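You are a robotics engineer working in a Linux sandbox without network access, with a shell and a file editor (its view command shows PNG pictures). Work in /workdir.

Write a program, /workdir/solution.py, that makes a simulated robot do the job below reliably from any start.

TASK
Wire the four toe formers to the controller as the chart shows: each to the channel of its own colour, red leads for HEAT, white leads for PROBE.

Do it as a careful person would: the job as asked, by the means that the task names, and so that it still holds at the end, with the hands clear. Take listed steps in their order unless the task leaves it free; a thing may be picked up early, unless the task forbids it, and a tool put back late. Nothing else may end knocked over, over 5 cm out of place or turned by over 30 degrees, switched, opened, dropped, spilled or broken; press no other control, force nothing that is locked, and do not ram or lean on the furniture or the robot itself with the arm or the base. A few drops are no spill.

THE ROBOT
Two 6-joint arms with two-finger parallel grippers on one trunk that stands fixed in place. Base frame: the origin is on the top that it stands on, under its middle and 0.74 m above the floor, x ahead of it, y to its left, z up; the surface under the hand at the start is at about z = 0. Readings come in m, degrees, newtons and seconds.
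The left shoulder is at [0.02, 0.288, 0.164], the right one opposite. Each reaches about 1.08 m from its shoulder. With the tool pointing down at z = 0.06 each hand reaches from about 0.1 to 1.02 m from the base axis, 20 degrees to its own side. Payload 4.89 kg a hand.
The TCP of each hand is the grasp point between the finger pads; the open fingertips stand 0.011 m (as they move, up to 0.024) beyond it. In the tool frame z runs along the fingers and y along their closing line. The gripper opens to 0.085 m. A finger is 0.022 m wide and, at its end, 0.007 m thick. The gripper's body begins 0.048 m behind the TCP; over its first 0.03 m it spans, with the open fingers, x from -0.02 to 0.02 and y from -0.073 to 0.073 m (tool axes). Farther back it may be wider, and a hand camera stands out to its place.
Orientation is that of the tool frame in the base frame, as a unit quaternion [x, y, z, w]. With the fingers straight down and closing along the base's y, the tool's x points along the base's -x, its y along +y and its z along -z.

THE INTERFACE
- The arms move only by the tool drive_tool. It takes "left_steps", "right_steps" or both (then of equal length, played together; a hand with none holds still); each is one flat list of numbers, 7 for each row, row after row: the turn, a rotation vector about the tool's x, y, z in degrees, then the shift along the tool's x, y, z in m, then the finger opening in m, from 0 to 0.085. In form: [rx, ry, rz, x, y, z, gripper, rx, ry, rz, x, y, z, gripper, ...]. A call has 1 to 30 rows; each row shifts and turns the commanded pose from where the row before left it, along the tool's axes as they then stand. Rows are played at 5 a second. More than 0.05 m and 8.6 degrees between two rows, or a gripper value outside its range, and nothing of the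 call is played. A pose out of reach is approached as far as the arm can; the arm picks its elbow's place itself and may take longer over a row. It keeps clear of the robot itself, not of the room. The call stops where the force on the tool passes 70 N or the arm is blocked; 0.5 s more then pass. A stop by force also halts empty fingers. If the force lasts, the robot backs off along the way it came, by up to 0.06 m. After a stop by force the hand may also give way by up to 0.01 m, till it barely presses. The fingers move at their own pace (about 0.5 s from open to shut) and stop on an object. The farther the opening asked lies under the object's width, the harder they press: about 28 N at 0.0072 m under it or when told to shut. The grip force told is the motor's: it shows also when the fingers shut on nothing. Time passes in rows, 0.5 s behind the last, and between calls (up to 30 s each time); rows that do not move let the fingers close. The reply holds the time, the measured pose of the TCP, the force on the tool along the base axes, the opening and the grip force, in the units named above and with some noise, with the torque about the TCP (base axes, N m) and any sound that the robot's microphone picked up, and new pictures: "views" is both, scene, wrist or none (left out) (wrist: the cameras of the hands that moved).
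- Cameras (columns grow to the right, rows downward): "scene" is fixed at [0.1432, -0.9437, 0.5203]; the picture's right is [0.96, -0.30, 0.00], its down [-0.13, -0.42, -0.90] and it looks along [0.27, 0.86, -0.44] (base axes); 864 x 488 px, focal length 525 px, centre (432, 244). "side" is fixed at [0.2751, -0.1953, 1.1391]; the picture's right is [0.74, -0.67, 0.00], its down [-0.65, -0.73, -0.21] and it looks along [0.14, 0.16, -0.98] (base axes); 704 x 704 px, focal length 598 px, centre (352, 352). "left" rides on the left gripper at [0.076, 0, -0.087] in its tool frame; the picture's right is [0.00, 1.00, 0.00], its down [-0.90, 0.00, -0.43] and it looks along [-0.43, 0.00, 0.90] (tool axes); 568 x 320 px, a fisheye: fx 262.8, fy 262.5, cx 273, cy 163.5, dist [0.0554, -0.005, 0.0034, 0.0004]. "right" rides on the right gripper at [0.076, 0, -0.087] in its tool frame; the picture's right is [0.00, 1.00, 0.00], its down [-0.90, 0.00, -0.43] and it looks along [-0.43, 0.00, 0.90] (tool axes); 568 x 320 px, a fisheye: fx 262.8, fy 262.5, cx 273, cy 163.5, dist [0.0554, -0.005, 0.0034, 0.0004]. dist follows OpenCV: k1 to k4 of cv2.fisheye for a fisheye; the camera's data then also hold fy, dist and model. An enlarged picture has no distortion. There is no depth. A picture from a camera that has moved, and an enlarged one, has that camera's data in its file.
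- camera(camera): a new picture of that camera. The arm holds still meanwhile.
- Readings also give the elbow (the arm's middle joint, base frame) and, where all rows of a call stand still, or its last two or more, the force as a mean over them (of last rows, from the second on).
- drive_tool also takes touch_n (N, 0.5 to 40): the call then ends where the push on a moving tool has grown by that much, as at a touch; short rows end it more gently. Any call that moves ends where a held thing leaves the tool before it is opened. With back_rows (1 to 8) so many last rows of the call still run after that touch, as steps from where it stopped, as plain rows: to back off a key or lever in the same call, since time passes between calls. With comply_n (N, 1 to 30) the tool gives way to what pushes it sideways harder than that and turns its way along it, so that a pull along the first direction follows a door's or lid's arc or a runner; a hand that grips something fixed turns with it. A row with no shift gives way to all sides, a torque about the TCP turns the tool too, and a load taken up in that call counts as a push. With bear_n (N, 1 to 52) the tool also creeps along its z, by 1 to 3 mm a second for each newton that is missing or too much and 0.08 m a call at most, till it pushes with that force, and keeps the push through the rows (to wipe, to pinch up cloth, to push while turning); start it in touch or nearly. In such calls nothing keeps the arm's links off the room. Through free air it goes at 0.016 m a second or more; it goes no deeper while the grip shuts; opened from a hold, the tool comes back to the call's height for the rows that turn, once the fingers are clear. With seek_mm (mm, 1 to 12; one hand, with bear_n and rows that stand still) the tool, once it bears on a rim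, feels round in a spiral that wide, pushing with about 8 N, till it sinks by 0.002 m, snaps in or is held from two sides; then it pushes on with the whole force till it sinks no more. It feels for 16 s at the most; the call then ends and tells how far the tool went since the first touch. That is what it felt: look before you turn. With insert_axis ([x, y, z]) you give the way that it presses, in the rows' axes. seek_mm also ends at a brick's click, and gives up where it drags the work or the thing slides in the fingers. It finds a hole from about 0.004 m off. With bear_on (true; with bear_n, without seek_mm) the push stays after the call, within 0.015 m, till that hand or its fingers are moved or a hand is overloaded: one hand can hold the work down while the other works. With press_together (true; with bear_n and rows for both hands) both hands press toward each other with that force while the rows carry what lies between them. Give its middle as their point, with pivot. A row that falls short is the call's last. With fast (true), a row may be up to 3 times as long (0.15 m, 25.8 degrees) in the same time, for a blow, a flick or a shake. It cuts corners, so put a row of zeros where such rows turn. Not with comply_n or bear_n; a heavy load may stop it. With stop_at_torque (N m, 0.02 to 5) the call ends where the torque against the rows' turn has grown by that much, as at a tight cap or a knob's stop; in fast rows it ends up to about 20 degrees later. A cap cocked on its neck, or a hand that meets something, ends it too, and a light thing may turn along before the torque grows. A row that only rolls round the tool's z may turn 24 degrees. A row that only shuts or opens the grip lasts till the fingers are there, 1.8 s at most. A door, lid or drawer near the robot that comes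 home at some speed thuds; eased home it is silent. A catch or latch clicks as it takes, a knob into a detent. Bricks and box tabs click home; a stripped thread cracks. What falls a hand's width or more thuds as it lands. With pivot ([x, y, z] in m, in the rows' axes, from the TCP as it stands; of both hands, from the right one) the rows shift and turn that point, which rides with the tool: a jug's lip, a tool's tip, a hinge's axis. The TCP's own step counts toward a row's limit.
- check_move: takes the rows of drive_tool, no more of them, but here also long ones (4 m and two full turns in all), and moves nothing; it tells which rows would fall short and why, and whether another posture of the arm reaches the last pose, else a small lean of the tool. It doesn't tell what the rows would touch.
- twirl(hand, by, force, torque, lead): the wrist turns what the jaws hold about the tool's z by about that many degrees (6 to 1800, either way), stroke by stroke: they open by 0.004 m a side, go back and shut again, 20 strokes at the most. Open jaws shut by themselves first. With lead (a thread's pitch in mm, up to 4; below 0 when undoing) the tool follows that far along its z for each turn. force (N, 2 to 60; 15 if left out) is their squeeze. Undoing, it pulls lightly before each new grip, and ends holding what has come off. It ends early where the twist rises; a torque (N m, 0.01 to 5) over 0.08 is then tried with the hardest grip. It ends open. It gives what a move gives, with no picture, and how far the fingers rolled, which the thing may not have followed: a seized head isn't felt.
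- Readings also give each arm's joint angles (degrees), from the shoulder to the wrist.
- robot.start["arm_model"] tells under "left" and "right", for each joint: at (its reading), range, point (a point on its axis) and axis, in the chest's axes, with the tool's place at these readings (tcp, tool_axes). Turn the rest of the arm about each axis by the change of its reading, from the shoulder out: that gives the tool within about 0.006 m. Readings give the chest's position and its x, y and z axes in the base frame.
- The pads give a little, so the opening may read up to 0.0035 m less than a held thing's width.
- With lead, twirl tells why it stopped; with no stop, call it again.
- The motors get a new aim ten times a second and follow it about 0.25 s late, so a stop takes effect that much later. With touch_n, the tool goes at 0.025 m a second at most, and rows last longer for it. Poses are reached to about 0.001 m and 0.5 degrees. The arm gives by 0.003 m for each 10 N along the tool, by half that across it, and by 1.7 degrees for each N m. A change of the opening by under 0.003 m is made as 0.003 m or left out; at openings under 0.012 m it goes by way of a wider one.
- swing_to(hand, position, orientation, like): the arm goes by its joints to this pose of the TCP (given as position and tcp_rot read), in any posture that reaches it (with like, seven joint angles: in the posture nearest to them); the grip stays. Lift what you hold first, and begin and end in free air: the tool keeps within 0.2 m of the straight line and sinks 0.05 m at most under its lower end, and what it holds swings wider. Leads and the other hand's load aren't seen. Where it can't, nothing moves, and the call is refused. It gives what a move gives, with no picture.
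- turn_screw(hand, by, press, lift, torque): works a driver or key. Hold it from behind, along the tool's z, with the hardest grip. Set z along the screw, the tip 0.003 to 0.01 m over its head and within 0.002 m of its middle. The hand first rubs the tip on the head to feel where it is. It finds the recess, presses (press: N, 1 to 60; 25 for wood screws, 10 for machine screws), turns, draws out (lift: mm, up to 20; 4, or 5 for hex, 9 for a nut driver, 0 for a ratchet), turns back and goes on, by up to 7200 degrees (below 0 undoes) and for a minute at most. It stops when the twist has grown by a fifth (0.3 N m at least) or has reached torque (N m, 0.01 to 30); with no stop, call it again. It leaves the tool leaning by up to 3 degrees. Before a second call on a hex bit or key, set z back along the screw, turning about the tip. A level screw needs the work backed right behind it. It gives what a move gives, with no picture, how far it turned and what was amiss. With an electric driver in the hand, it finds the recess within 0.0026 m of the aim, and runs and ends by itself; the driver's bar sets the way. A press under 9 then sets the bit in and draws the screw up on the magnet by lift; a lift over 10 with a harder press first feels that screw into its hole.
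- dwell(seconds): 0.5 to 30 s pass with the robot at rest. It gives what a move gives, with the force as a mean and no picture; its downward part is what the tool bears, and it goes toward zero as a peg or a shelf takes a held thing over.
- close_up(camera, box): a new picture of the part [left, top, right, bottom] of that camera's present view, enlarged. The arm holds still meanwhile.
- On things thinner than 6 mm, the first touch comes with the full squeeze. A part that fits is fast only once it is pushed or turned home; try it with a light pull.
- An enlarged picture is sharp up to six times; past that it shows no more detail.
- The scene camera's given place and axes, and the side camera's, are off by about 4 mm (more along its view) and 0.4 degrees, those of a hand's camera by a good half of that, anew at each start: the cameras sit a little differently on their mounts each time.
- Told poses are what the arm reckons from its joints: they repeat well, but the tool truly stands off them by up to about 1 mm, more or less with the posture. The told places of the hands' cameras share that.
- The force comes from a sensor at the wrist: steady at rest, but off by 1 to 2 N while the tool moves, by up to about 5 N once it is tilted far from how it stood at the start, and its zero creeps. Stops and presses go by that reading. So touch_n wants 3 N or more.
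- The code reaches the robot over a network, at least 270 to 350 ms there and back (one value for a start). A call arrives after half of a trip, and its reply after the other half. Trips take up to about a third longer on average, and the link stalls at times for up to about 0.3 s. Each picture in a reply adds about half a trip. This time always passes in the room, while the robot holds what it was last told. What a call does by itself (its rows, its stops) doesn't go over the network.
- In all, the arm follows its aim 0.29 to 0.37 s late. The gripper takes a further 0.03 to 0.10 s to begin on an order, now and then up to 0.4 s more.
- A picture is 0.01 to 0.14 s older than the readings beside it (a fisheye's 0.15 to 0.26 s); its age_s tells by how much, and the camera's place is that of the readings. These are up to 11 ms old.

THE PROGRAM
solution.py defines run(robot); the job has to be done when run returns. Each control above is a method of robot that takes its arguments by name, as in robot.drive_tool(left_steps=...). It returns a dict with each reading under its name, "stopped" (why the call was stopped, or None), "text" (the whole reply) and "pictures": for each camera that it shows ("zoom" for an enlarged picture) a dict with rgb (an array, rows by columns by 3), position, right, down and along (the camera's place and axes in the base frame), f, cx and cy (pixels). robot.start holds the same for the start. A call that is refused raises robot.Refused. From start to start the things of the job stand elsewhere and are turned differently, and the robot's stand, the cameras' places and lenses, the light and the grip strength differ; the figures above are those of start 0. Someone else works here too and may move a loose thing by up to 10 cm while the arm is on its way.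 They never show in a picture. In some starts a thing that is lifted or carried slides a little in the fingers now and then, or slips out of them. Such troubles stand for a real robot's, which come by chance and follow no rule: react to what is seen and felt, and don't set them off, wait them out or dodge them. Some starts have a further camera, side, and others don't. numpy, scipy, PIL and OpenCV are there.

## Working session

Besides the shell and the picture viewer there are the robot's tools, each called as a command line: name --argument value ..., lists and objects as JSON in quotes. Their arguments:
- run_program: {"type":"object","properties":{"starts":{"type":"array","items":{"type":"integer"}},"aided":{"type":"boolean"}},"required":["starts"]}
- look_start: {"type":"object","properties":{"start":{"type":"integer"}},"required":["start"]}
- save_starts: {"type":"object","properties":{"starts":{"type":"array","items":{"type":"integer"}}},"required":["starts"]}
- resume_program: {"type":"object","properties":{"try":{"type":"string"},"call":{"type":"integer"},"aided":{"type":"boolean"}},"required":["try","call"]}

Start 0 reads:
time: 0.0
left_position: [0.5446, 0.1353, 0.3469]
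left_tcp_rot: [-0.001, 1.0, 0.0, 0.0]
left_contact_force: [0.0, 0.0, 0.0]
left_wrist_torque: [0.0, 0.0, 0.0]
left_grip_width: 0.0851
left_grip_force: 0.0
left_joint angles: [16.6, 7.3, 0.0, 82.2, 89.5, 90.0, 16.7]
left_elbow: [0.1091, 0.398, 0.586]
right_position: [0.5555, -0.3534, 0.3254]
right_tcp_rot: [0.0, 1.0, 0.0, 0.0]
right_contact_force: [0.0, 0.0, 0.0]
right_wrist_torque: [0.0, 0.0, 0.0]
right_grip_width: 0.0851
right_grip_force: 0.1
right_joint angles: [-7.9, -1.3, 0.0, 94.4, 93.1, 90.0, -7.9]
right_elbow: [0.0511, -0.4122, 0.5889]
chest position: [0.0, 0.0, 0.164]
chest axes: [[1.0, 0.0004, 0.0], [-0.0004, 1.0, 0.0], [0.0, 0.0, 1.0]]
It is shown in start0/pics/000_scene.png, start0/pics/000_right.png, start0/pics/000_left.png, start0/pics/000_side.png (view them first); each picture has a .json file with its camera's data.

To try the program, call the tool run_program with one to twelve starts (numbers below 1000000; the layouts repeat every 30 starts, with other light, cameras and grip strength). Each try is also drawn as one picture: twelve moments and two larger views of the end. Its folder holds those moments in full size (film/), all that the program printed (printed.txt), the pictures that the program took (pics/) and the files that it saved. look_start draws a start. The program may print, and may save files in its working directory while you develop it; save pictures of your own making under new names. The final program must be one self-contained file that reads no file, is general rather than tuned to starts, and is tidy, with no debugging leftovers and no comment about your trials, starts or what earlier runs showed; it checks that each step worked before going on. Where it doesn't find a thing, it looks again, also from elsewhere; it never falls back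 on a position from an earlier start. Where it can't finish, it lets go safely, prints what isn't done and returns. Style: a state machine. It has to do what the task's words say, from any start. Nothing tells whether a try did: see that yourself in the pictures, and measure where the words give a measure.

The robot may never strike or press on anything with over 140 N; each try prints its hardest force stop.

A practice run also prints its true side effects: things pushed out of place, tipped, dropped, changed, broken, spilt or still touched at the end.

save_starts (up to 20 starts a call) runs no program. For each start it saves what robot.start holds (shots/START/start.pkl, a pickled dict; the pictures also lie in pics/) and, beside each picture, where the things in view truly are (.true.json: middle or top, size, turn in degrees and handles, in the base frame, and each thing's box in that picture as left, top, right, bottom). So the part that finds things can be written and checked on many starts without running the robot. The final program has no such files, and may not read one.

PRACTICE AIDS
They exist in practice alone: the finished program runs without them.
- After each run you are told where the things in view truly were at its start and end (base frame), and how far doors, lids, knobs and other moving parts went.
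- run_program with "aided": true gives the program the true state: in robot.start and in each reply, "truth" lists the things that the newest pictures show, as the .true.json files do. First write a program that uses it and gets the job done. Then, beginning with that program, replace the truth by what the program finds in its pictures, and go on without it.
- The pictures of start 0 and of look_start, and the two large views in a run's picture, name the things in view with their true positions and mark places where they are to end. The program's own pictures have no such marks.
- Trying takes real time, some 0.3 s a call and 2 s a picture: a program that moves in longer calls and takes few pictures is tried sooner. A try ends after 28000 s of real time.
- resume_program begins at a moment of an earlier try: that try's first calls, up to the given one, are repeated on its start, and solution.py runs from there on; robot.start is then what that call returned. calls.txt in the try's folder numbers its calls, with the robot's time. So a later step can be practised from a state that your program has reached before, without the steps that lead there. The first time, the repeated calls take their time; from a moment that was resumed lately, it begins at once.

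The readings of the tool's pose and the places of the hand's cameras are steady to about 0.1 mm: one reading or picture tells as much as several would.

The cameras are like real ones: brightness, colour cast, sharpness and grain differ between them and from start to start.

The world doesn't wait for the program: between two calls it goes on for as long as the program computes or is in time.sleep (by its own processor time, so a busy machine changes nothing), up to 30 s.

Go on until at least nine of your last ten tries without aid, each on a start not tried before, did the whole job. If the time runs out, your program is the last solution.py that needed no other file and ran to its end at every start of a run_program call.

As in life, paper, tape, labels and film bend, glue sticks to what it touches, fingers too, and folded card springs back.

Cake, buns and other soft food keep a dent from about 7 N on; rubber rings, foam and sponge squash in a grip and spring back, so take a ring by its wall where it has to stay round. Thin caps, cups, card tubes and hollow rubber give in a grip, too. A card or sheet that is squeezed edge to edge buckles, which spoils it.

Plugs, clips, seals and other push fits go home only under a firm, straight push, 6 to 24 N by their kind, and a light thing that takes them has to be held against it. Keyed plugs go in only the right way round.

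```bash
cd /workdir && ls -laR . | head -50 && cat start0/pics/*.json && nproc && free -g && python3 -c "import cv2, numpy, scipy; print(cv2.__version__, numpy.__version__, scipy.__version__)"; pip list 2>/dev/null
```

```text
.:
total 16
drwxr-xr-x  4 agent agent 4096 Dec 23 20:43 .
drwxr-xr-x 22 root  root  4096 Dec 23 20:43 ..
drwxr-xr-x  2 agent agent 4096 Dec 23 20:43 pics
drwxr-xr-x  3 agent agent 4096 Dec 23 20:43 start0

./pics:
total 8
drwxr-xr-x 2 agent agent 4096 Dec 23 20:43 .
drwxr-xr-x 4 agent agent 4096 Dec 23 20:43 ..

./start0:
total 12
drwxr-xr-x 3 agent agent 4096 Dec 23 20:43 .
drwxr-xr-x 4 agent agent 4096 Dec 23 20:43 ..
drwxr-xr-x 2 agent agent 4096 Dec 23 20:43 pics

./start0/pics:
total 1948
drwxr-xr-x 2 agent agent   4096 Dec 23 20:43 .
drwxr-xr-x 3 agent agent   4096 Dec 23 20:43 ..
-rw-r--r-- 1 agent agent    269 Jan  1  1970 000_left.json
-rw-r--r-- 1 agent agent 289313 Jan  1  1970 000_left.png
-rw-r--r-- 1 agent agent    271 Jan  1  1970 000_right.json
-rw-r--r-- 1 agent agent 276256 Jan  1  1970 000_right.png
-rw-r--r-- 1 agent agent    198 Jan  1  1970 000_scene.json
-rw-r--r-- 1 agent agent 585679 Jan  1  1970 000_scene.png
-rw-r--r-- 1 agent agent    198 Jan  1  1970 000_side.json
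-rw-r--r-- 1 agent agent 812801 Jan  1  1970 000_side.png
{"position": [0.4693, 0.1349, 0.433], "right": [0.0001, 1.0, 0.0002], "down": [0.9028, -0.0002, 0.4301], "along": [0.4301, 0.0001, -0.9028], "f": 262.8, "cx": 273.0, "cy": 163.5, "fy": 262.5, "dist": [0.0554, -0.005, 0.0034, 0.0004], "model": "fisheye", "age_s": 0.225}{"position": [0.4793, -0.3537, 0.4113], "right": [0.0005, 1.0, 0.0003], "down": [0.9028, -0.0005, 0.4299], "along": [0.4299, 0.0001, -0.9028], "f": 262.8, "cx": 273.0, "cy": 163.5, "fy": 262.5, "dist": [0.0554, -0.005, 0.0034, 0.0004], "model": "fisheye", "age_s": 0.189}{"position": [0.1432, -0.9437, 0.5203], "right": [0.9553, -0.2957, 0.0], "down": [-0.1305, -0.4215, -0.8974], "along": [0.2654, 0.8573, -0.4412], "f": 525.0, "cx": 432.0, "cy": 244.0, "age_s": 0.12}{"position": [0.2751, -0.1953, 1.1391], "right": [0.7432, -0.6691, 0.0], "down": [-0.6537, -0.7261, -0.2132], "along": [0.1426, 0.1584, -0.977], "f": 598.1, "cx": 352.0, "cy": 352.0, "age_s": 0.109}2
               total        used        free      shared  buff/cache   available
Mem:               3           0           3           0           0           3
Swap:              0           0           0
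4.12.0 2.3.5 1.16.1
```

View /workdir/start0/pics/000_scene.png

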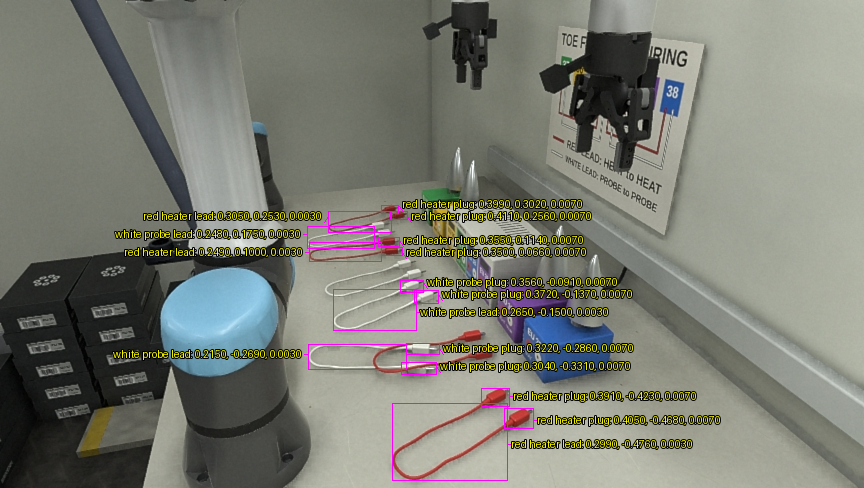

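View /workdir/start0/pics/000_side.png

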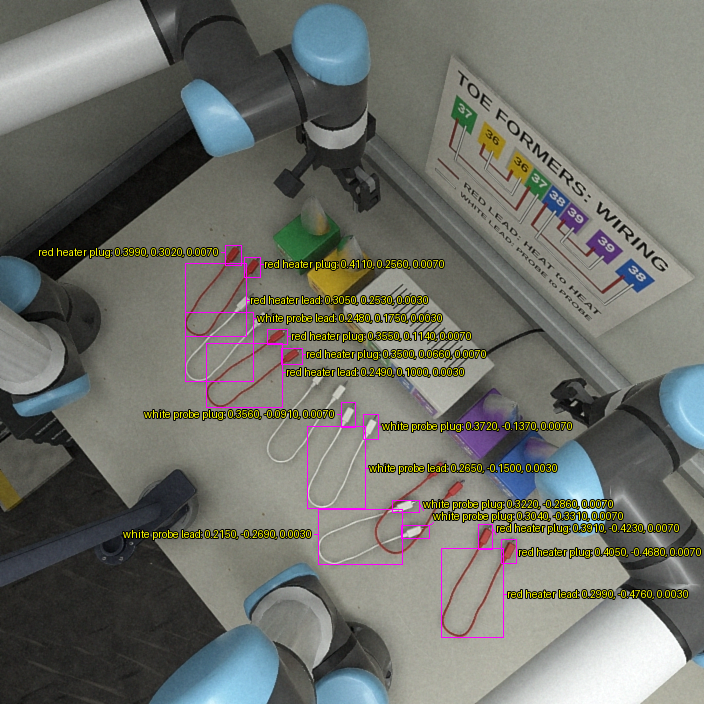

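View /workdir/start0/pics/000_left.png

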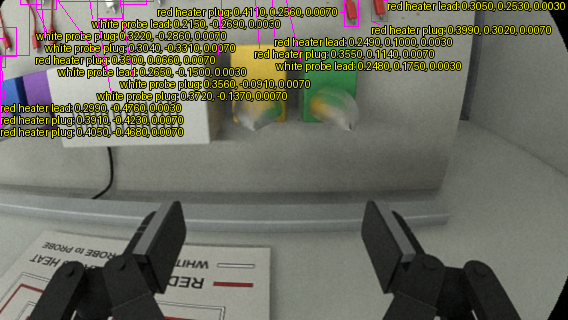

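View /workdir/start0/pics/000_right.png

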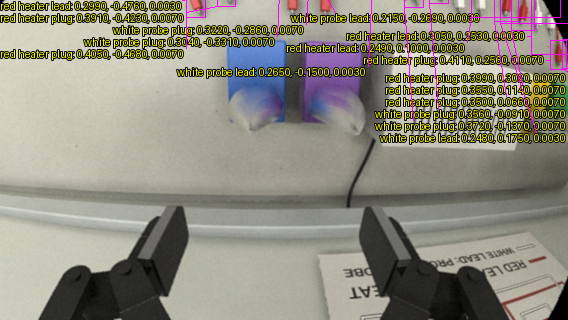

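save_starts --starts '[0,1,2,3,4,5,6,7,8,9,10,11,12,13,14,15,16,17,18,19]'

```text
shots/0: start.pkl, pics/000_scene.true.json, pics/000_right.true.json, pics/000_left.true.json, pics/000_side.true.json
shots/1: start.pkl, pics/000_scene.true.json, pics/000_right.true.json, pics/000_left.true.json, pics/000_side.true.json
shots/2: start.pkl, pics/000_scene.true.json, pics/000_right.true.json, pics/000_left.true.json, pics/000_side.true.json
shots/3: start.pkl, pics/000_scene.true.json, pics/000_right.true.json, pics/000_left.true.json, pics/000_side.true.json
shots/4: start.pkl, pics/000_scene.true.json, pics/000_right.true.json, pics/000_left.true.json, pics/000_side.true.json
shots/5: start.pkl, pics/000_scene.true.json, pics/000_right.true.json, pics/000_left.true.json, pics/000_side.true.json
shots/6: start.pkl, pics/000_scene.true.json, pics/000_right.true.json, pics/000_left.true.json, pics/000_side.true.json
shots/7: start.pkl, pics/000_scene.true.json, pics/000_right.true.json, pics/000_left.true.json, pics/000_side.true.json
shots/8: start.pkl, pics/000_scene.true.json, pics/000_right.true.json, pics/000_left.true.json, pics/000_side.true.json
shots/9: start.pkl, pics/000_scene.true.json, pics/000_right.true.json, pics/000_left.true.json, pics/000_side.true.json
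shots/10: start.pkl, pics/000_scene.true.json, pics/000_right.true.json, pics/000_left.true.json, pics/000_side.true.json
shots/11: start.pkl, pics/000_scene.true.json, pics/000_right.true.json, pics/000_left.true.json, pics/000_side.true.json
shots/12: start.pkl, pics/000_scene.true.json, pics/000_right.true.json, pics/000_left.true.json, pics/000_side.true.json
shots/13: start.pkl, pics/000_scene.true.json, pics/000_right.true.json, pics/000_left.true.json, pics/000_side.true.json
shots/14: start.pkl, pics/000_scene.true.json, pics/000_right.true.json, pics/000_left.true.json, pics/000_side.true.json
shots/15: start.pkl, pics/000_scene.true.json, pics/000_right.true.json, pics/000_left.true.json, pics/000_side.true.json
shots/16: start.pkl, pics/000_scene.true.json, pics/000_right.true.json, pics/000_left.true.json, pics/000_side.true.json
shots/17: start.pkl, pics/000_scene.true.json, pics/000_right.true.json, pics/000_left.true.json, pics/000_side.true.json
shots/18: start.pkl, pics/000_scene.true.json, pics/000_right.true.json, pics/000_left.true.json, pics/000_side.true.json
shots/19: start.pkl, pics/000_scene.true.json, pics/000_right.true.json, pics/000_left.true.json, pics/000_side.true.json
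```

```bash
cd /workdir && ls shots/0 shots/0/pics && python3 -c "
import json
for c in ['scene','side','left','right']:
    d=json.load(open(f'shots/0/pics/000_{c}.true.json'))
    print(c, type(d))
    for t in (d if isinstance(d,list) else d.items()): print('  ',t)
"; python3 -c "
import pickle
d=pickle.load(open('/workdir/shots/0/start.pkl','rb'))
for k,v in d.items():
    if k=='pictures':
        for c,p in v.items(): print(c,{a:(b if a!='rgb' else b.shape) for a,b in p.items()})
    else: print(k,':',v)
"
```

```text
shots/0:
pics
start.pkl

shots/0/pics:
000_left.json
000_left.png
000_left.true.json
000_right.json
000_right.png
000_right.true.json
000_scene.json
000_scene.png
000_scene.true.json
000_side.json
000_side.png
000_side.true.json
scene <class 'dict'>
   ('time_s', 0.0)
   ('things', [{'name': 'red heater lead', 'centre': [0.305, 0.253, 0.003], 'corners': [[0.237, 0.254, 0.002], [0.245, 0.217, 0.002], [0.39, 0.25, 0.007], [0.378, 0.297, 0.007]], 'top_z': 0.007, 'box': [328, 211, 391, 232]}, {'name': 'red heater plug', 'centre': [0.399, 0.302, 0.007], 'size': [0.014, 0.014, 0.048], 'yaw': -75.0, 'tilt': 90, 'foot_top_z': [0.0, 0.014], 'box': [381, 205, 398, 213]}, {'name': 'red heater plug', 'centre': [0.411, 0.256, 0.007], 'size': [0.014, 0.014, 0.048], 'yaw': -75.0, 'tilt': 90, 'foot_top_z': [0.0, 0.014], 'box': [390, 211, 407, 219]}, {'name': 'white probe lead', 'centre': [0.215, -0.269, 0.003], 'corners': [[0.15, -0.264, 0.002], [0.281, -0.322, 0.007], [0.3, -0.277, 0.007], [0.162, -0.229, 0.002]], 'top_z': 0.007, 'box': [308, 344, 406, 369]}, {'name': 'white probe plug', 'centre': [0.322, -0.286, 0.007], 'size': [0.014, 0.014, 0.052], 'yaw': -112.0, 'tilt': 90, 'foot_top_z': [0.0, 0.014], 'box': [406, 343, 439, 354]}, {'name': 'white probe plug',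 'centre': [0.304, -0.331, 0.007], 'size': [0.014, 0.014, 0.052], 'yaw': -112.0, 'tilt': 90, 'foot_top_z': [0.0, 0.014], 'box': [401, 362, 436, 374]}, {'name': 'red heater lead', 'centre': [0.249, 0.1, 0.003], 'corners': [[0.181, 0.088, 0.002], [0.329, 0.068, 0.007], [0.333, 0.116, 0.007], [0.186, 0.124, 0.002]], 'top_z': 0.007, 'box': [309, 242, 381, 261]}, {'name': 'red heater plug', 'centre': [0.355, 0.114, 0.007], 'size': [0.014, 0.014, 0.048], 'yaw': -95.0, 'tilt': 90, 'foot_top_z': [0.0, 0.014], 'box': [378, 237, 399, 246]}, {'name': 'red heater plug', 'centre': [0.35, 0.066, 0.007], 'size': [0.014, 0.014, 0.048], 'yaw': -96.0, 'tilt': 90, 'foot_top_z': [0.0, 0.014], 'box': [381, 247, 402, 255]}, {'name': 'white probe lead', 'centre': [0.265, -0.15, 0.003], 'corners': [[0.199, -0.156, 0.002], [0.214, -0.19, 0.002], [0.35, -0.145, 0.007], [0.333, -0.099, 0.007]], 'top_z': 0.007, 'box': [333, 289, 416, 330]}, {'name': 'white probe plug', 'centre': [0.356, -0.091, 0.007], 'size': [0.014, 0.014, 0.052], 'yaw': -70.0, 'tilt': 90, 'foot_top_z': [0.0, 0.014], 'box': [400, 280, 423, 292]}, {'name': 'white probe plug', 'centre': [0.372, -0.137, 0.007], 'size': [0.014, 0.014, 0.052], 'yaw': -70.0, 'tilt': 90, 'foot_top_z': [0.0, 0.014], 'box': [414, 290, 438, 303]}, {'name': 'red heater lead', 'centre': [0.299, -0.476, 0.003], 'corners': [[0.232, -0.478, 0.002], [0.246, -0.517, 0.002], [0.385, -0.475, 0.007], [0.37, -0.429, 0.007]], 'top_z': 0.007, 'box': [392, 403, 507, 480]}, {'name': 'red heater plug', 'centre': [0.391, -0.423, 0.007], 'size': [0.014, 0.014, 0.048], 'yaw': -73.0, 'tilt': 90, 'foot_top_z': [0.0, 0.014], 'box': [481, 388, 509, 406]}, {'name': 'red heater plug', 'centre': [0.405, -0.468, 0.007], 'size': [0.014, 0.014, 0.048], 'yaw': -73.0, 'tilt': 90, 'foot_top_z':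 [0.0, 0.014], 'box': [504, 408, 533, 428]}, {'name': 'white probe lead', 'centre': [0.248, 0.175, 0.003], 'corners': [[0.183, 0.186, 0.002], [0.189, 0.149, 0.002], [0.332, 0.159, 0.007], [0.327, 0.207, 0.007]], 'top_z': 0.007, 'box': [307, 226, 374, 248]}])
side <class 'dict'>
   ('time_s', 0.0)
   ('things', [{'name': 'red heater lead', 'centre': [0.305, 0.253, 0.003], 'corners': [[0.237, 0.254, 0.002], [0.245, 0.217, 0.002], [0.39, 0.25, 0.007], [0.378, 0.297, 0.007]], 'top_z': 0.007, 'box': [185, 263, 246, 336]}, {'name': 'red heater plug', 'centre': [0.399, 0.302, 0.007], 'size': [0.014, 0.014, 0.048], 'yaw': -75.0, 'tilt': 90, 'foot_top_z': [0.0, 0.014], 'box': [225, 245, 241, 265]}, {'name': 'red heater plug', 'centre': [0.411, 0.256, 0.007], 'size': [0.014, 0.014, 0.048], 'yaw': -75.0, 'tilt': 90, 'foot_top_z': [0.0, 0.014], 'box': [244, 257, 260, 277]}, {'name': 'white probe lead', 'centre': [0.215, -0.269, 0.003], 'corners': [[0.15, -0.264, 0.002], [0.281, -0.322, 0.007], [0.3, -0.277, 0.007], [0.162, -0.229, 0.002]], 'top_z': 0.007, 'box': [318, 509, 402, 564]}, {'name': 'white probe plug', 'centre': [0.322, -0.286, 0.007], 'size': [0.014, 0.014, 0.052], 'yaw': -112.0, 'tilt': 90, 'foot_top_z': [0.0, 0.014], 'box': [392, 500, 419, 512]}, {'name': 'white probe plug', 'centre': [0.304, -0.331, 0.007], 'size': [0.014, 0.014, 0.052], 'yaw': -112.0, 'tilt': 90, 'foot_top_z': [0.0, 0.014], 'box': [401, 525, 429, 538]}, {'name': 'red heater lead', 'centre': [0.249, 0.1, 0.003], 'corners': [[0.181, 0.088, 0.002], [0.329, 0.068, 0.007], [0.333, 0.116, 0.007], [0.186, 0.124, 0.002]], 'top_z': 0.007, 'box': [206, 343, 282, 407]}, {'name': 'red heater plug', 'centre': [0.355, 0.114, 0.007], 'size': [0.014, 0.014, 0.048], 'yaw': -95.0, 'tilt': 90, 'foot_top_z': [0.0, 0.014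], 'box': [267, 329, 287, 344]}, {'name': 'red heater plug', 'centre': [0.35, 0.066, 0.007], 'size': [0.014, 0.014, 0.048], 'yaw': -96.0, 'tilt': 90, 'foot_top_z': [0.0, 0.014], 'box': [281, 348, 302, 364]}, {'name': 'white probe lead', 'centre': [0.265, -0.15, 0.003], 'corners': [[0.199, -0.156, 0.002], [0.214, -0.19, 0.002], [0.35, -0.145, 0.007], [0.333, -0.099, 0.007]], 'top_z': 0.007, 'box': [307, 426, 365, 508]}, {'name': 'white probe plug', 'centre': [0.356, -0.091, 0.007], 'size': [0.014, 0.014, 0.052], 'yaw': -70.0, 'tilt': 90, 'foot_top_z': [0.0, 0.014], 'box': [341, 402, 355, 427]}, {'name': 'white probe plug', 'centre': [0.372, -0.137, 0.007], 'size': [0.014, 0.014, 0.052], 'yaw': -70.0, 'tilt': 90, 'foot_top_z': [0.0, 0.014], 'box': [363, 414, 378, 439]}, {'name': 'red heater lead', 'centre': [0.299, -0.476, 0.003], 'corners': [[0.232, -0.478, 0.002], [0.246, -0.517, 0.002], [0.385, -0.475, 0.007], [0.37, -0.429, 0.007]], 'top_z': 0.007, 'box': [441, 548, 503, 637]}, {'name': 'red heater plug', 'centre': [0.391, -0.423, 0.007], 'size': [0.014, 0.014, 0.048], 'yaw': -73.0, 'tilt': 90, 'foot_top_z': [0.0, 0.014], 'box': [478, 524, 492, 549]}, {'name': 'red heater plug', 'centre': [0.405, -0.468, 0.007], 'size': [0.014, 0.014, 0.048], 'yaw': -73.0, 'tilt': 90, 'foot_top_z': [0.0, 0.014], 'box': [501, 539, 516, 563]}, {'name': 'white probe lead', 'centre': [0.248, 0.175, 0.003], 'corners': [[0.183, 0.186, 0.002], [0.189, 0.149, 0.002], [0.332, 0.159, 0.007], [0.327, 0.207, 0.007]], 'top_z': 0.007, 'box': [185, 312, 253, 381]}])
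left <class 'dict'>
   ('time_s', 0.0)
   ('things', [{'name': 'red heater lead', 'centre': [0.305, 0.253, 0.003], 'corners': [[0.237, 0.254, 0.002], [0.245, 0.217, 0.002], [0.39, 0.25, 0.007], [0.378, 0.297, 0.007]], 'top_z': 0.007, 'box': [321, -97, 378, -1]}, {'name': 'red heater plug', 'centre': [0.399, 0.302, 0.007], 'size': [0.014, 0.014, 0.048], 'yaw': -75.0, 'tilt': 90, 'foot_top_z': [0.0, 0.014], 'box': [371, -9, 387, 21]}, {'name': 'red heater plug', 'centre': [0.411, 0.256, 0.007], 'size': [0.014, 0.014, 0.048], 'yaw': -75.0, 'tilt': 90, 'foot_top_z': [0.0, 0.014], 'box': [344, -5, 358, 26]}, {'name': 'white probe lead', 'centre': [0.215, -0.269, 0.003], 'corners': [[0.15, -0.264, 0.002], [0.281, -0.322, 0.007], [0.3, -0.277, 0.007], [0.162, -0.229, 0.002]], 'top_z': 0.007, 'box': [17, -109, 88, -8]}, {'name': 'white probe plug', 'centre': [0.322, -0.286, 0.007], 'size': [0.014, 0.014, 0.052], 'yaw': -112.0, 'tilt': 90, 'foot_top_z': [0.0, 0.014], 'box': [36, -25, 56, 9]}, {'name': 'white probe plug', 'centre': [0.304, -0.331, 0.007], 'size': [0.014, 0.014, 0.052], 'yaw': -112.0, 'tilt': 90, 'foot_top_z': [0.0, 0.014], 'box': [20, -28, 41, 4]}, {'name': 'red heater lead', 'centre': [0.249, 0.1, 0.003], 'corners': [[0.181, 0.088, 0.002], [0.329, 0.068, 0.007], [0.333, 0.116, 0.007], [0.186, 0.124, 0.002]], 'top_z': 0.007, 'box': [226, -128, 270, -42]}, {'name': 'red heater plug', 'centre': [0.355, 0.114, 0.007], 'size': [0.014, 0.014, 0.048], 'yaw': -95.0, 'tilt': 90, 'foot_top_z': [0.0, 0.014], 'box': [254, -44, 265, -13]}, {'name': 'red heater plug', 'centre': [0.35, 0.066, 0.007], 'size': [0.014, 0.014, 0.048], 'yaw': -96.0, 'tilt': 90, 'foot_top_z': [0.0, 0.014], 'box': [222, -45, 234, -15]}, {'name': 'white probe lead', 'centre': [0.265, -0.15, 0.003], 'corners':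 [[0.199, -0.156, 0.002], [0.214, -0.19, 0.002], [0.35, -0.145, 0.007], [0.333, -0.099, 0.007]], 'top_z': 0.007, 'box': [58, -105, 153, 1]}, {'name': 'white probe plug', 'centre': [0.356, -0.091, 0.007], 'size': [0.014, 0.014, 0.052], 'yaw': -70.0, 'tilt': 90, 'foot_top_z': [0.0, 0.014], 'box': [120, -31, 146, 4]}, {'name': 'white probe plug', 'centre': [0.372, -0.137, 0.007], 'size': [0.014, 0.014, 0.052], 'yaw': -70.0, 'tilt': 90, 'foot_top_z': [0.0, 0.014], 'box': [97, -17, 123, 18]}, {'name': 'red heater lead', 'centre': [0.299, -0.476, 0.003], 'corners': [[0.232, -0.478, 0.002], [0.246, -0.517, 0.002], [0.385, -0.475, 0.007], [0.37, -0.429, 0.007]], 'top_z': 0.007, 'box': [-35, -45, 29, 55]}, {'name': 'red heater plug', 'centre': [0.391, -0.423, 0.007], 'size': [0.014, 0.014, 0.048], 'yaw': -73.0, 'tilt': 90, 'foot_top_z': [0.0, 0.014], 'box': [-3, 27, 16, 56]}, {'name': 'red heater plug', 'centre': [0.405, -0.468, 0.007], 'size': [0.014, 0.014, 0.048], 'yaw': -73.0, 'tilt': 90, 'foot_top_z': [0.0, 0.014], 'box': [-13, 38, 5, 67]}, {'name': 'white probe lead', 'centre': [0.248, 0.175, 0.003], 'corners': [[0.183, 0.186, 0.002], [0.189, 0.149, 0.002], [0.332, 0.159, 0.007], [0.327, 0.207, 0.007]], 'top_z': 0.007, 'box': [276, -128, 324, -42]}])
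right <class 'dict'>
   ('time_s', 0.0)
   ('things', [{'name': 'red heater lead', 'centre': [0.305, 0.253, 0.003], 'corners': [[0.237, 0.254, 0.002], [0.245, 0.217, 0.002], [0.39, 0.25, 0.007], [0.378, 0.297, 0.007]], 'top_z': 0.007, 'box': [531, -41, 581, 54]}, {'name': 'red heater plug', 'centre': [0.399, 0.302, 0.007], 'size': [0.014, 0.014, 0.048], 'yaw': -75.0, 'tilt': 90, 'foot_top_z': [0.0, 0.014], 'box': [562, 39, 577, 68]}, {'name': 'red heater plug', 'centre': [0.411, 0.256, 0.007], 'size': [0.014, 0.014, 0.048], 'yaw': -75.0, 'tilt': 90, 'foot_top_z': [0.0, 0.014], 'box': [550, 40, 566, 69]}, {'name': 'white probe lead', 'centre': [0.215, -0.269, 0.003], 'corners': [[0.15, -0.264, 0.002], [0.281, -0.322, 0.007], [0.3, -0.277, 0.007], [0.162, -0.229, 0.002]], 'top_z': 0.007, 'box': [291, -151, 379, -62]}, {'name': 'white probe plug', 'centre': [0.322, -0.286, 0.007], 'size': [0.014, 0.014, 0.052], 'yaw': -112.0, 'tilt': 90, 'foot_top_z': [0.0, 0.014], 'box': [310, -71, 333, -38]}, {'name': 'white probe plug', 'centre': [0.304, -0.331, 0.007], 'size': [0.014, 0.014, 0.052], 'yaw': -112.0, 'tilt': 90, 'foot_top_z': [0.0, 0.014], 'box': [281, -83, 301, -52]}, {'name': 'red heater lead', 'centre': [0.249, 0.1, 0.003], 'corners': [[0.181, 0.088, 0.002], [0.329, 0.068, 0.007], [0.333, 0.116, 0.007], [0.186, 0.124, 0.002]], 'top_z': 0.007, 'box': [471, -98, 560, 17]}, {'name': 'red heater plug', 'centre': [0.355, 0.114, 0.007], 'size': [0.014, 0.014, 0.048], 'yaw': -95.0, 'tilt': 90, 'foot_top_z': [0.0, 0.014], 'box': [511, -5, 534, 30]}, {'name': 'red heater plug', 'centre': [0.35, 0.066, 0.007], 'size': [0.014, 0.014, 0.048], 'yaw': -96.0, 'tilt': 90, 'foot_top_z': [0.0, 0.014], 'box': [494, -14, 518, 21]}, {'name': 'white probe lead', 'centre': [0.265, -0.15, 0.003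], 'corners': [[0.199, -0.156, 0.002], [0.214, -0.19, 0.002], [0.35, -0.145, 0.007], [0.333, -0.099, 0.007]], 'top_z': 0.007, 'box': [372, -118, 439, -18]}, {'name': 'white probe plug', 'centre': [0.356, -0.091, 0.007], 'size': [0.014, 0.014, 0.052], 'yaw': -70.0, 'tilt': 90, 'foot_top_z': [0.0, 0.014], 'box': [429, -32, 448, 3]}, {'name': 'white probe plug', 'centre': [0.372, -0.137, 0.007], 'size': [0.014, 0.014, 0.052], 'yaw': -70.0, 'tilt': 90, 'foot_top_z': [0.0, 0.014], 'box': [404, -27, 423, 7]}, {'name': 'red heater lead', 'centre': [0.299, -0.476, 0.003], 'corners': [[0.232, -0.478, 0.002], [0.246, -0.517, 0.002], [0.385, -0.475, 0.007], [0.37, -0.429, 0.007]], 'top_z': 0.007, 'box': [145, -109, 232, -7]}, {'name': 'red heater plug', 'centre': [0.391, -0.423, 0.007], 'size': [0.014, 0.014, 0.048], 'yaw': -73.0, 'tilt': 90, 'foot_top_z': [0.0, 0.014], 'box': [217, -27, 235, 6]}, {'name': 'red heater plug', 'centre': [0.405, -0.468, 0.007], 'size': [0.014, 0.014, 0.048], 'yaw': -73.0, 'tilt': 90, 'foot_top_z': [0.0, 0.014], 'box': [186, -15, 205, 17]}, {'name': 'white probe lead', 'centre': [0.248, 0.175, 0.003], 'corners': [[0.183, 0.186, 0.002], [0.189, 0.149, 0.002], [0.332, 0.159, 0.007], [0.327, 0.207, 0.007]], 'top_z': 0.007, 'box': [500, -85, 573, 23]}])
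stopped : None
text : time: 0.0
left_position: [0.5446, 0.1353, 0.3469]
left_tcp_rot: [-0.001, 1.0, 0.0, 0.0]
left_contact_force: [0.0, 0.0, 0.0]
left_wrist_torque: [0.0, 0.0, 0.0]
left_grip_width: 0.0851
left_grip_force: 0.0
left_joint angles: [16.6, 7.3, 0.0, 82.2, 89.5, 90.0, 16.7]
left_elbow: [0.1091, 0.398, 0.586]
right_position: [0.5555, -0.3534, 0.3254]
right_tcp_rot: [0.0, 1.0, 0.0, 0.0]
right_contact_force: [0.0, 0.0, 0.0]
right_wrist_torque: [0.0, 0.0, 0.0]
right_grip_width: 0.0851
right_grip_force: 0.1
right_joint angles: [-7.9, -1.3, 0.0, 94.4, 93.1, 90.0, -7.9]
right_elbow: [0.0511, -0.4122, 0.5889]
chest position: [0.0, 0.0, 0.164]
chest axes: [[1.0, 0.0004, 0.0], [-0.0004, 1.0, 0.0], [0.0, 0.0, 1.0]]
time : 0.0
left_position : [0.5446, 0.1353, 0.3469]
left_tcp_rot : [-0.001, 1.0, 0.0, 0.0]
left_contact_force : [0.0, 0.0, 0.0]
left_wrist_torque : [0.0, 0.0, 0.0]
left_grip_width : 0.0851
left_grip_force : 0.0
left_joint angles : [16.6, 7.3, 0.0, 82.2, 89.5, 90.0, 16.7]
left_elbow : [0.1091, 0.398, 0.586]
right_position : [0.5555, -0.3534, 0.3254]
right_tcp_rot : [0.0, 1.0, 0.0, 0.0]
right_contact_force : [0.0, 0.0, 0.0]
right_wrist_torque : [0.0, 0.0, 0.0]
right_grip_width : 0.0851
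right_grip_force : 0.1
right_joint angles : [-7.9, -1.3, 0.0, 94.4, 93.1, 90.0, -7.9]
right_elbow : [0.0511, -0.4122, 0.5889]
chest position : [0.0, 0.0, 0.164]
chest axes : [[1.0, 0.0004, 0.0], [-0.0004, 1.0, 0.0], [0.0, 0.0, 1.0]]
scene {'position': array([ 0.1432, -0.9437,  0.5203]), 'right': array([ 0.9553, -0.2957,  0.    ]), 'down': array([-0.1305, -0.4215, -0.8974]), 'along': array([ 0.2654,  0.8573, -0.4412]), 'f': 525.0, 'cx': 432.0, 'cy': 244.0, 'age_s': 0.12, 'rgb': (488, 864, 3)}
right {'position': array([ 0.4793, -0.3537,  0.4113]), 'right': array([5.e-04, 1.e+00, 3.e-04]), 'down': array([ 9.028e-01, -5.000e-04,  4.299e-01]), 'along': array([ 4.299e-01,  1.000e-04, -9.028e-01]), 'f': 262.8, 'cx': 273.0, 'cy': 163.5, 'fy': 262.5, 'dist': array([ 0.0554, -0.005 ,  0.0034,  0.0004]), 'model': 'fisheye', 'age_s': 0.189, 'rgb': (320, 568, 3)}
left {'position': array([0.4693, 0.1349, 0.433 ]), 'right': array([1.e-04, 1.e+00, 2.e-04]), 'down': array([ 9.028e-01, -2.000e-04,  4.301e-01]), 'along': array([ 4.301e-01,  1.000e-04, -9.028e-01]), 'f': 262.8, 'cx': 273.0, 'cy': 163.5, 'fy': 262.5, 'dist': array([ 0.0554, -0.005 ,  0.0034,  0.0004]), 'model': 'fisheye', 'age_s': 0.225, 'rgb': (320, 568, 3)}
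side {'position': array([ 0.2751, -0.1953,  1.1391]), 'right': array([ 0.7432, -0.6691,  0.    ]), 'down': array([-0.6537, -0.7261, -0.2132]), 'along': array([ 0.1426,  0.1584, -0.977 ]), 'f': 598.1, 'cx': 352.0, 'cy': 352.0, 'age_s': 0.109, 'rgb': (704, 704, 3)}
arm_model : {'left': {'at': [16.64, 7.28, 0.0, 82.22, 89.52, 89.97, 16.68], 'range': [[-170.0, 170.0], [-95.0, 112.0], [0.0, 0.0], [2.0, 164.0], [-66.0, 273.0], [-170.0, 170.0], [-175.0, 175.0]], 'point': [[0.06, 0.42, 0.0], [0.0205, 0.2878, 0.0], [0.0205, 0.2878, 0.0], [0.1096, 0.3979, 0.4216], [0.4852, 0.2856, 0.425], [0.4488, 0.1639, 0.425], [0.5446, 0.1352, 0.325]], 'axis': [[0.0, 0.0, -1.0], [0.2864, 0.9581, 0.0], [0.0, 0.0, 0.0], [0.2864, 0.9581, 0.0], [-0.2864, -0.9581, 0.0], [0.9581, -0.2864, 0.0002], [-0.0001, 0.0005, 1.0]], 'slides': [False, False, False, False, False, False, False], 'tcp': [0.5446, 0.1351, 0.183], 'tool_axes': [[-1.0, -0.0007, 0.0], [-0.0007, 1.0, -0.0005], [0.0001, -0.0005, -1.0]]}, 'right': {'at': [-7.89, -1.31, 0.0, 94.44, 93.13, 90.0, -7.92], 'range': [[-170.0, 170.0], [-95.0, 112.0], [0.0, 0.0], [2.0, 164.0], [-66.0, 273.0], [-170.0, 170.0], [-175.0, 175.0]], 'point': [[0.06, -0.42, 0.0], [0.079, -0.2833, 0.0], [0.079, -0.2833, 0.0], [0.0513, -0.4117, 0.4249], [0.439, -0.4655, 0.4036], [0.4565, -0.3397, 0.4036], [0.5555, -0.3534, 0.3036]], 'axis': [[0.0, 0.0, 1.0], [0.1373, 0.9905, 0.0], [0.0, 0.0, 0.0], [0.1373, 0.9905, 0.0], [-0.1373, -0.9905, 0.0], [-0.9905, 0.1373, -0.0001], [0.0001, -0.0001, -1.0]], 'slides': [False, False, False, False, False, False, False], 'tcp': [0.5555, -0.3534, 0.1615], 'tool_axes': [[-1.0, -0.0004, -0.0001], [-0.0004, 1.0, -0.0001], [0.0001, -0.0001, -1.0]]}}
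```

```bash
cd /workdir && mkdir -p v && python3 -c "
import pickle, numpy as np, cv2
ims=[];sides=[]
for s in range(20):
    d=pickle.load(open(f'shots/{s}/start.pkl','rb'))
    print(s, list(d['pictures']), d['left_position'], d['right_position'], d['chest position'], d['pictures']['scene']['position'], d['pictures']['scene']['f'], d['pictures']['left']['f'], d['pictures']['left']['rgb'].shape, d['pictures']['left'].get('model'))
    im=d['pictures']['scene']['rgb'][:,:,::-1].copy()
    im=cv2.resize(im,(648,366))
    cv2.putText(im,str(s),(5,25),0,0.8,(0,255,255),2)
    ims.append(im)
for k in range(0,20,9):
    g=ims[k:k+9]
    while len(g)<9: g.append(np.zeros_like(ims[0]))
    cv2.imwrite(f'v/scenes{k}.png',np.vstack([np.hstack(g[i:i+3]) for i in (0,3,6)]))
"
```

```text
0 ['scene', 'right', 'left', 'side'] [0.5446, 0.1353, 0.3469] [0.5555, -0.3534, 0.3254] [0.0, 0.0, 0.164] [ 0.1432 -0.9437  0.5203] 525.0 262.8 (320, 568, 3) fisheye
1 ['scene', 'right', 'left', 'side'] [0.4749, 0.2987, 0.3724] [0.5434, -0.1394, 0.2979] [-0.0001, -0.0001, 0.1641] [-0.0826 -1.0702  0.6975] 670.4 262.8 (320, 568, 3) fisheye
2 ['scene', 'right', 'left', 'side'] [0.4694, 0.3077, 0.3599] [0.5294, -0.1858, 0.3618] [-0.0, -0.0001, 0.164] [0.1536 0.9091 0.3997] 643.3 262.8 (320, 568, 3) fisheye
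3 ['scene', 'right', 'left', 'side'] [0.6766, 0.3793, 0.2883] [0.545, -0.1337, 0.3309] [-0.0001, 0.0001, 0.1641] [ 0.0124 -0.8179  0.5191] 609.4 262.8 (320, 568, 3) fisheye
4 ['scene', 'right', 'left', 'side'] [0.5275, 0.3249, 0.3515] [0.5478, -0.1198, 0.3414] [0.0001, 0.0002, 0.164] [0.2256 0.9363 0.3645] 573.1 262.8 (320, 568, 3) fisheye
5 ['scene', 'right', 'left', 'side'] [0.5249, 0.1984, 0.3886] [0.5298, -0.183, 0.3466] [-0.0001, 0.0001, 0.1641] [0.126  0.8185 0.5128] 552.0 262.8 (320, 568, 3) fisheye
6 ['scene', 'right', 'left', 'side'] [0.5419, 0.1456, 0.3148] [0.6092, -0.3675, 0.3072] [-0.0001, 0.0001, 0.164] [0.2238 0.796  0.5079] 544.4 262.8 (320, 568, 3) fisheye
7 ['scene', 'right', 'left', 'side'] [0.4665, 0.0877, 0.3488] [0.5613, -0.3885, 0.2957] [-0.0, 0.0001, 0.1638] [0.2691 0.8387 0.4392] 554.4 262.8 (320, 568, 3) fisheye
8 ['scene', 'right', 'left', 'side'] [0.5156, 0.2209, 0.3262] [0.5571, -0.2129, 0.3383] [-0.0001, 0.0001, 0.1642] [0.1214 0.8741 0.5119] 572.7 262.8 (320, 568, 3) fisheye
9 ['scene', 'right', 'left', 'side'] [0.5535, 0.0915, 0.3209] [0.5947, -0.4071, 0.3713] [-0.0, 0.0001, 0.1641] [0.177  0.7457 0.5997] 524.7 262.8 (320, 568, 3) fisheye
10 ['scene', 'right', 'left', 'side'] [0.4651, 0.0961, 0.3621] [0.6737, -0.3723, 0.2907] [0.0001, 0.0002, 0.164] [ 0.1507 -0.9042  0.4944] 513.6 262.8 (320, 568, 3) fisheye
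11 ['scene', 'right', 'left', 'side'] [0.5924, 0.1749, 0.3063] [0.6364, -0.4059, 0.3451] [-0.0001, -0.0001, 0.1639] [ 0.2313 -1.0535  0.3392] 648.5 262.8 (320, 568, 3) fisheye
12 ['scene', 'right', 'left', 'side'] [0.5499, 0.1114, 0.3116] [0.4701, -0.3072, 0.386] [0.0001, -0.0, 0.164] [0.1752 0.8251 0.4729] 578.8 262.8 (320, 568, 3) fisheye
13 ['scene', 'right', 'left', 'side'] [0.5481, 0.1206, 0.3293] [0.5202, -0.3631, 0.3897] [-0.0001, 0.0001, 0.1641] [ 0.0077 -0.8975  0.5427] 558.6 262.8 (320, 568, 3) fisheye
14 ['scene', 'right', 'left', 'side'] [0.5417, 0.1486, 0.3739] [0.4946, -0.2646, 0.3638] [0.0001, 0.0002, 0.1638] [-0.014  -0.9108  0.5735] 622.1 262.8 (320, 568, 3) fisheye
15 ['scene', 'right', 'left', 'side'] [0.4618, 0.1102, 0.3674] [0.6111, -0.4556, 0.2866] [0.0002, -0.0001, 0.164] [0.1061 0.8142 0.3909] 573.4 262.8 (320, 568, 3) fisheye
16 ['scene', 'right', 'left', 'side'] [0.5098, 0.2343, 0.3784] [0.5244, -0.2017, 0.3089] [0.0001, 0.0002, 0.1641] [0.1026 0.9198 0.361 ] 584.0 262.8 (320, 568, 3) fisheye
17 ['scene', 'right', 'left', 'side'] [0.6176, 0.1865, 0.3062] [0.4631, -0.316, 0.3946] [-0.0, 0.0001, 0.1642] [ 0.1717 -1.3286  0.4848] 670.4 262.8 (320, 568, 3) fisheye
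18 ['scene', 'right', 'left', 'side'] [0.4672, 0.085, 0.3677] [0.5937, -0.4367, 0.2885] [-0.0001, 0.0, 0.164] [0.3092 0.8393 0.4306] 530.8 262.8 (320, 568, 3) fisheye
19 ['scene', 'right', 'left', 'side'] [0.4654, 0.0945, 0.3612] [0.5622, -0.378, 0.3028] [0.0001, -0.0001, 0.1641] [0.0301 0.7216 0.5466] 574.6 262.8 (320, 568, 3) fisheye
```

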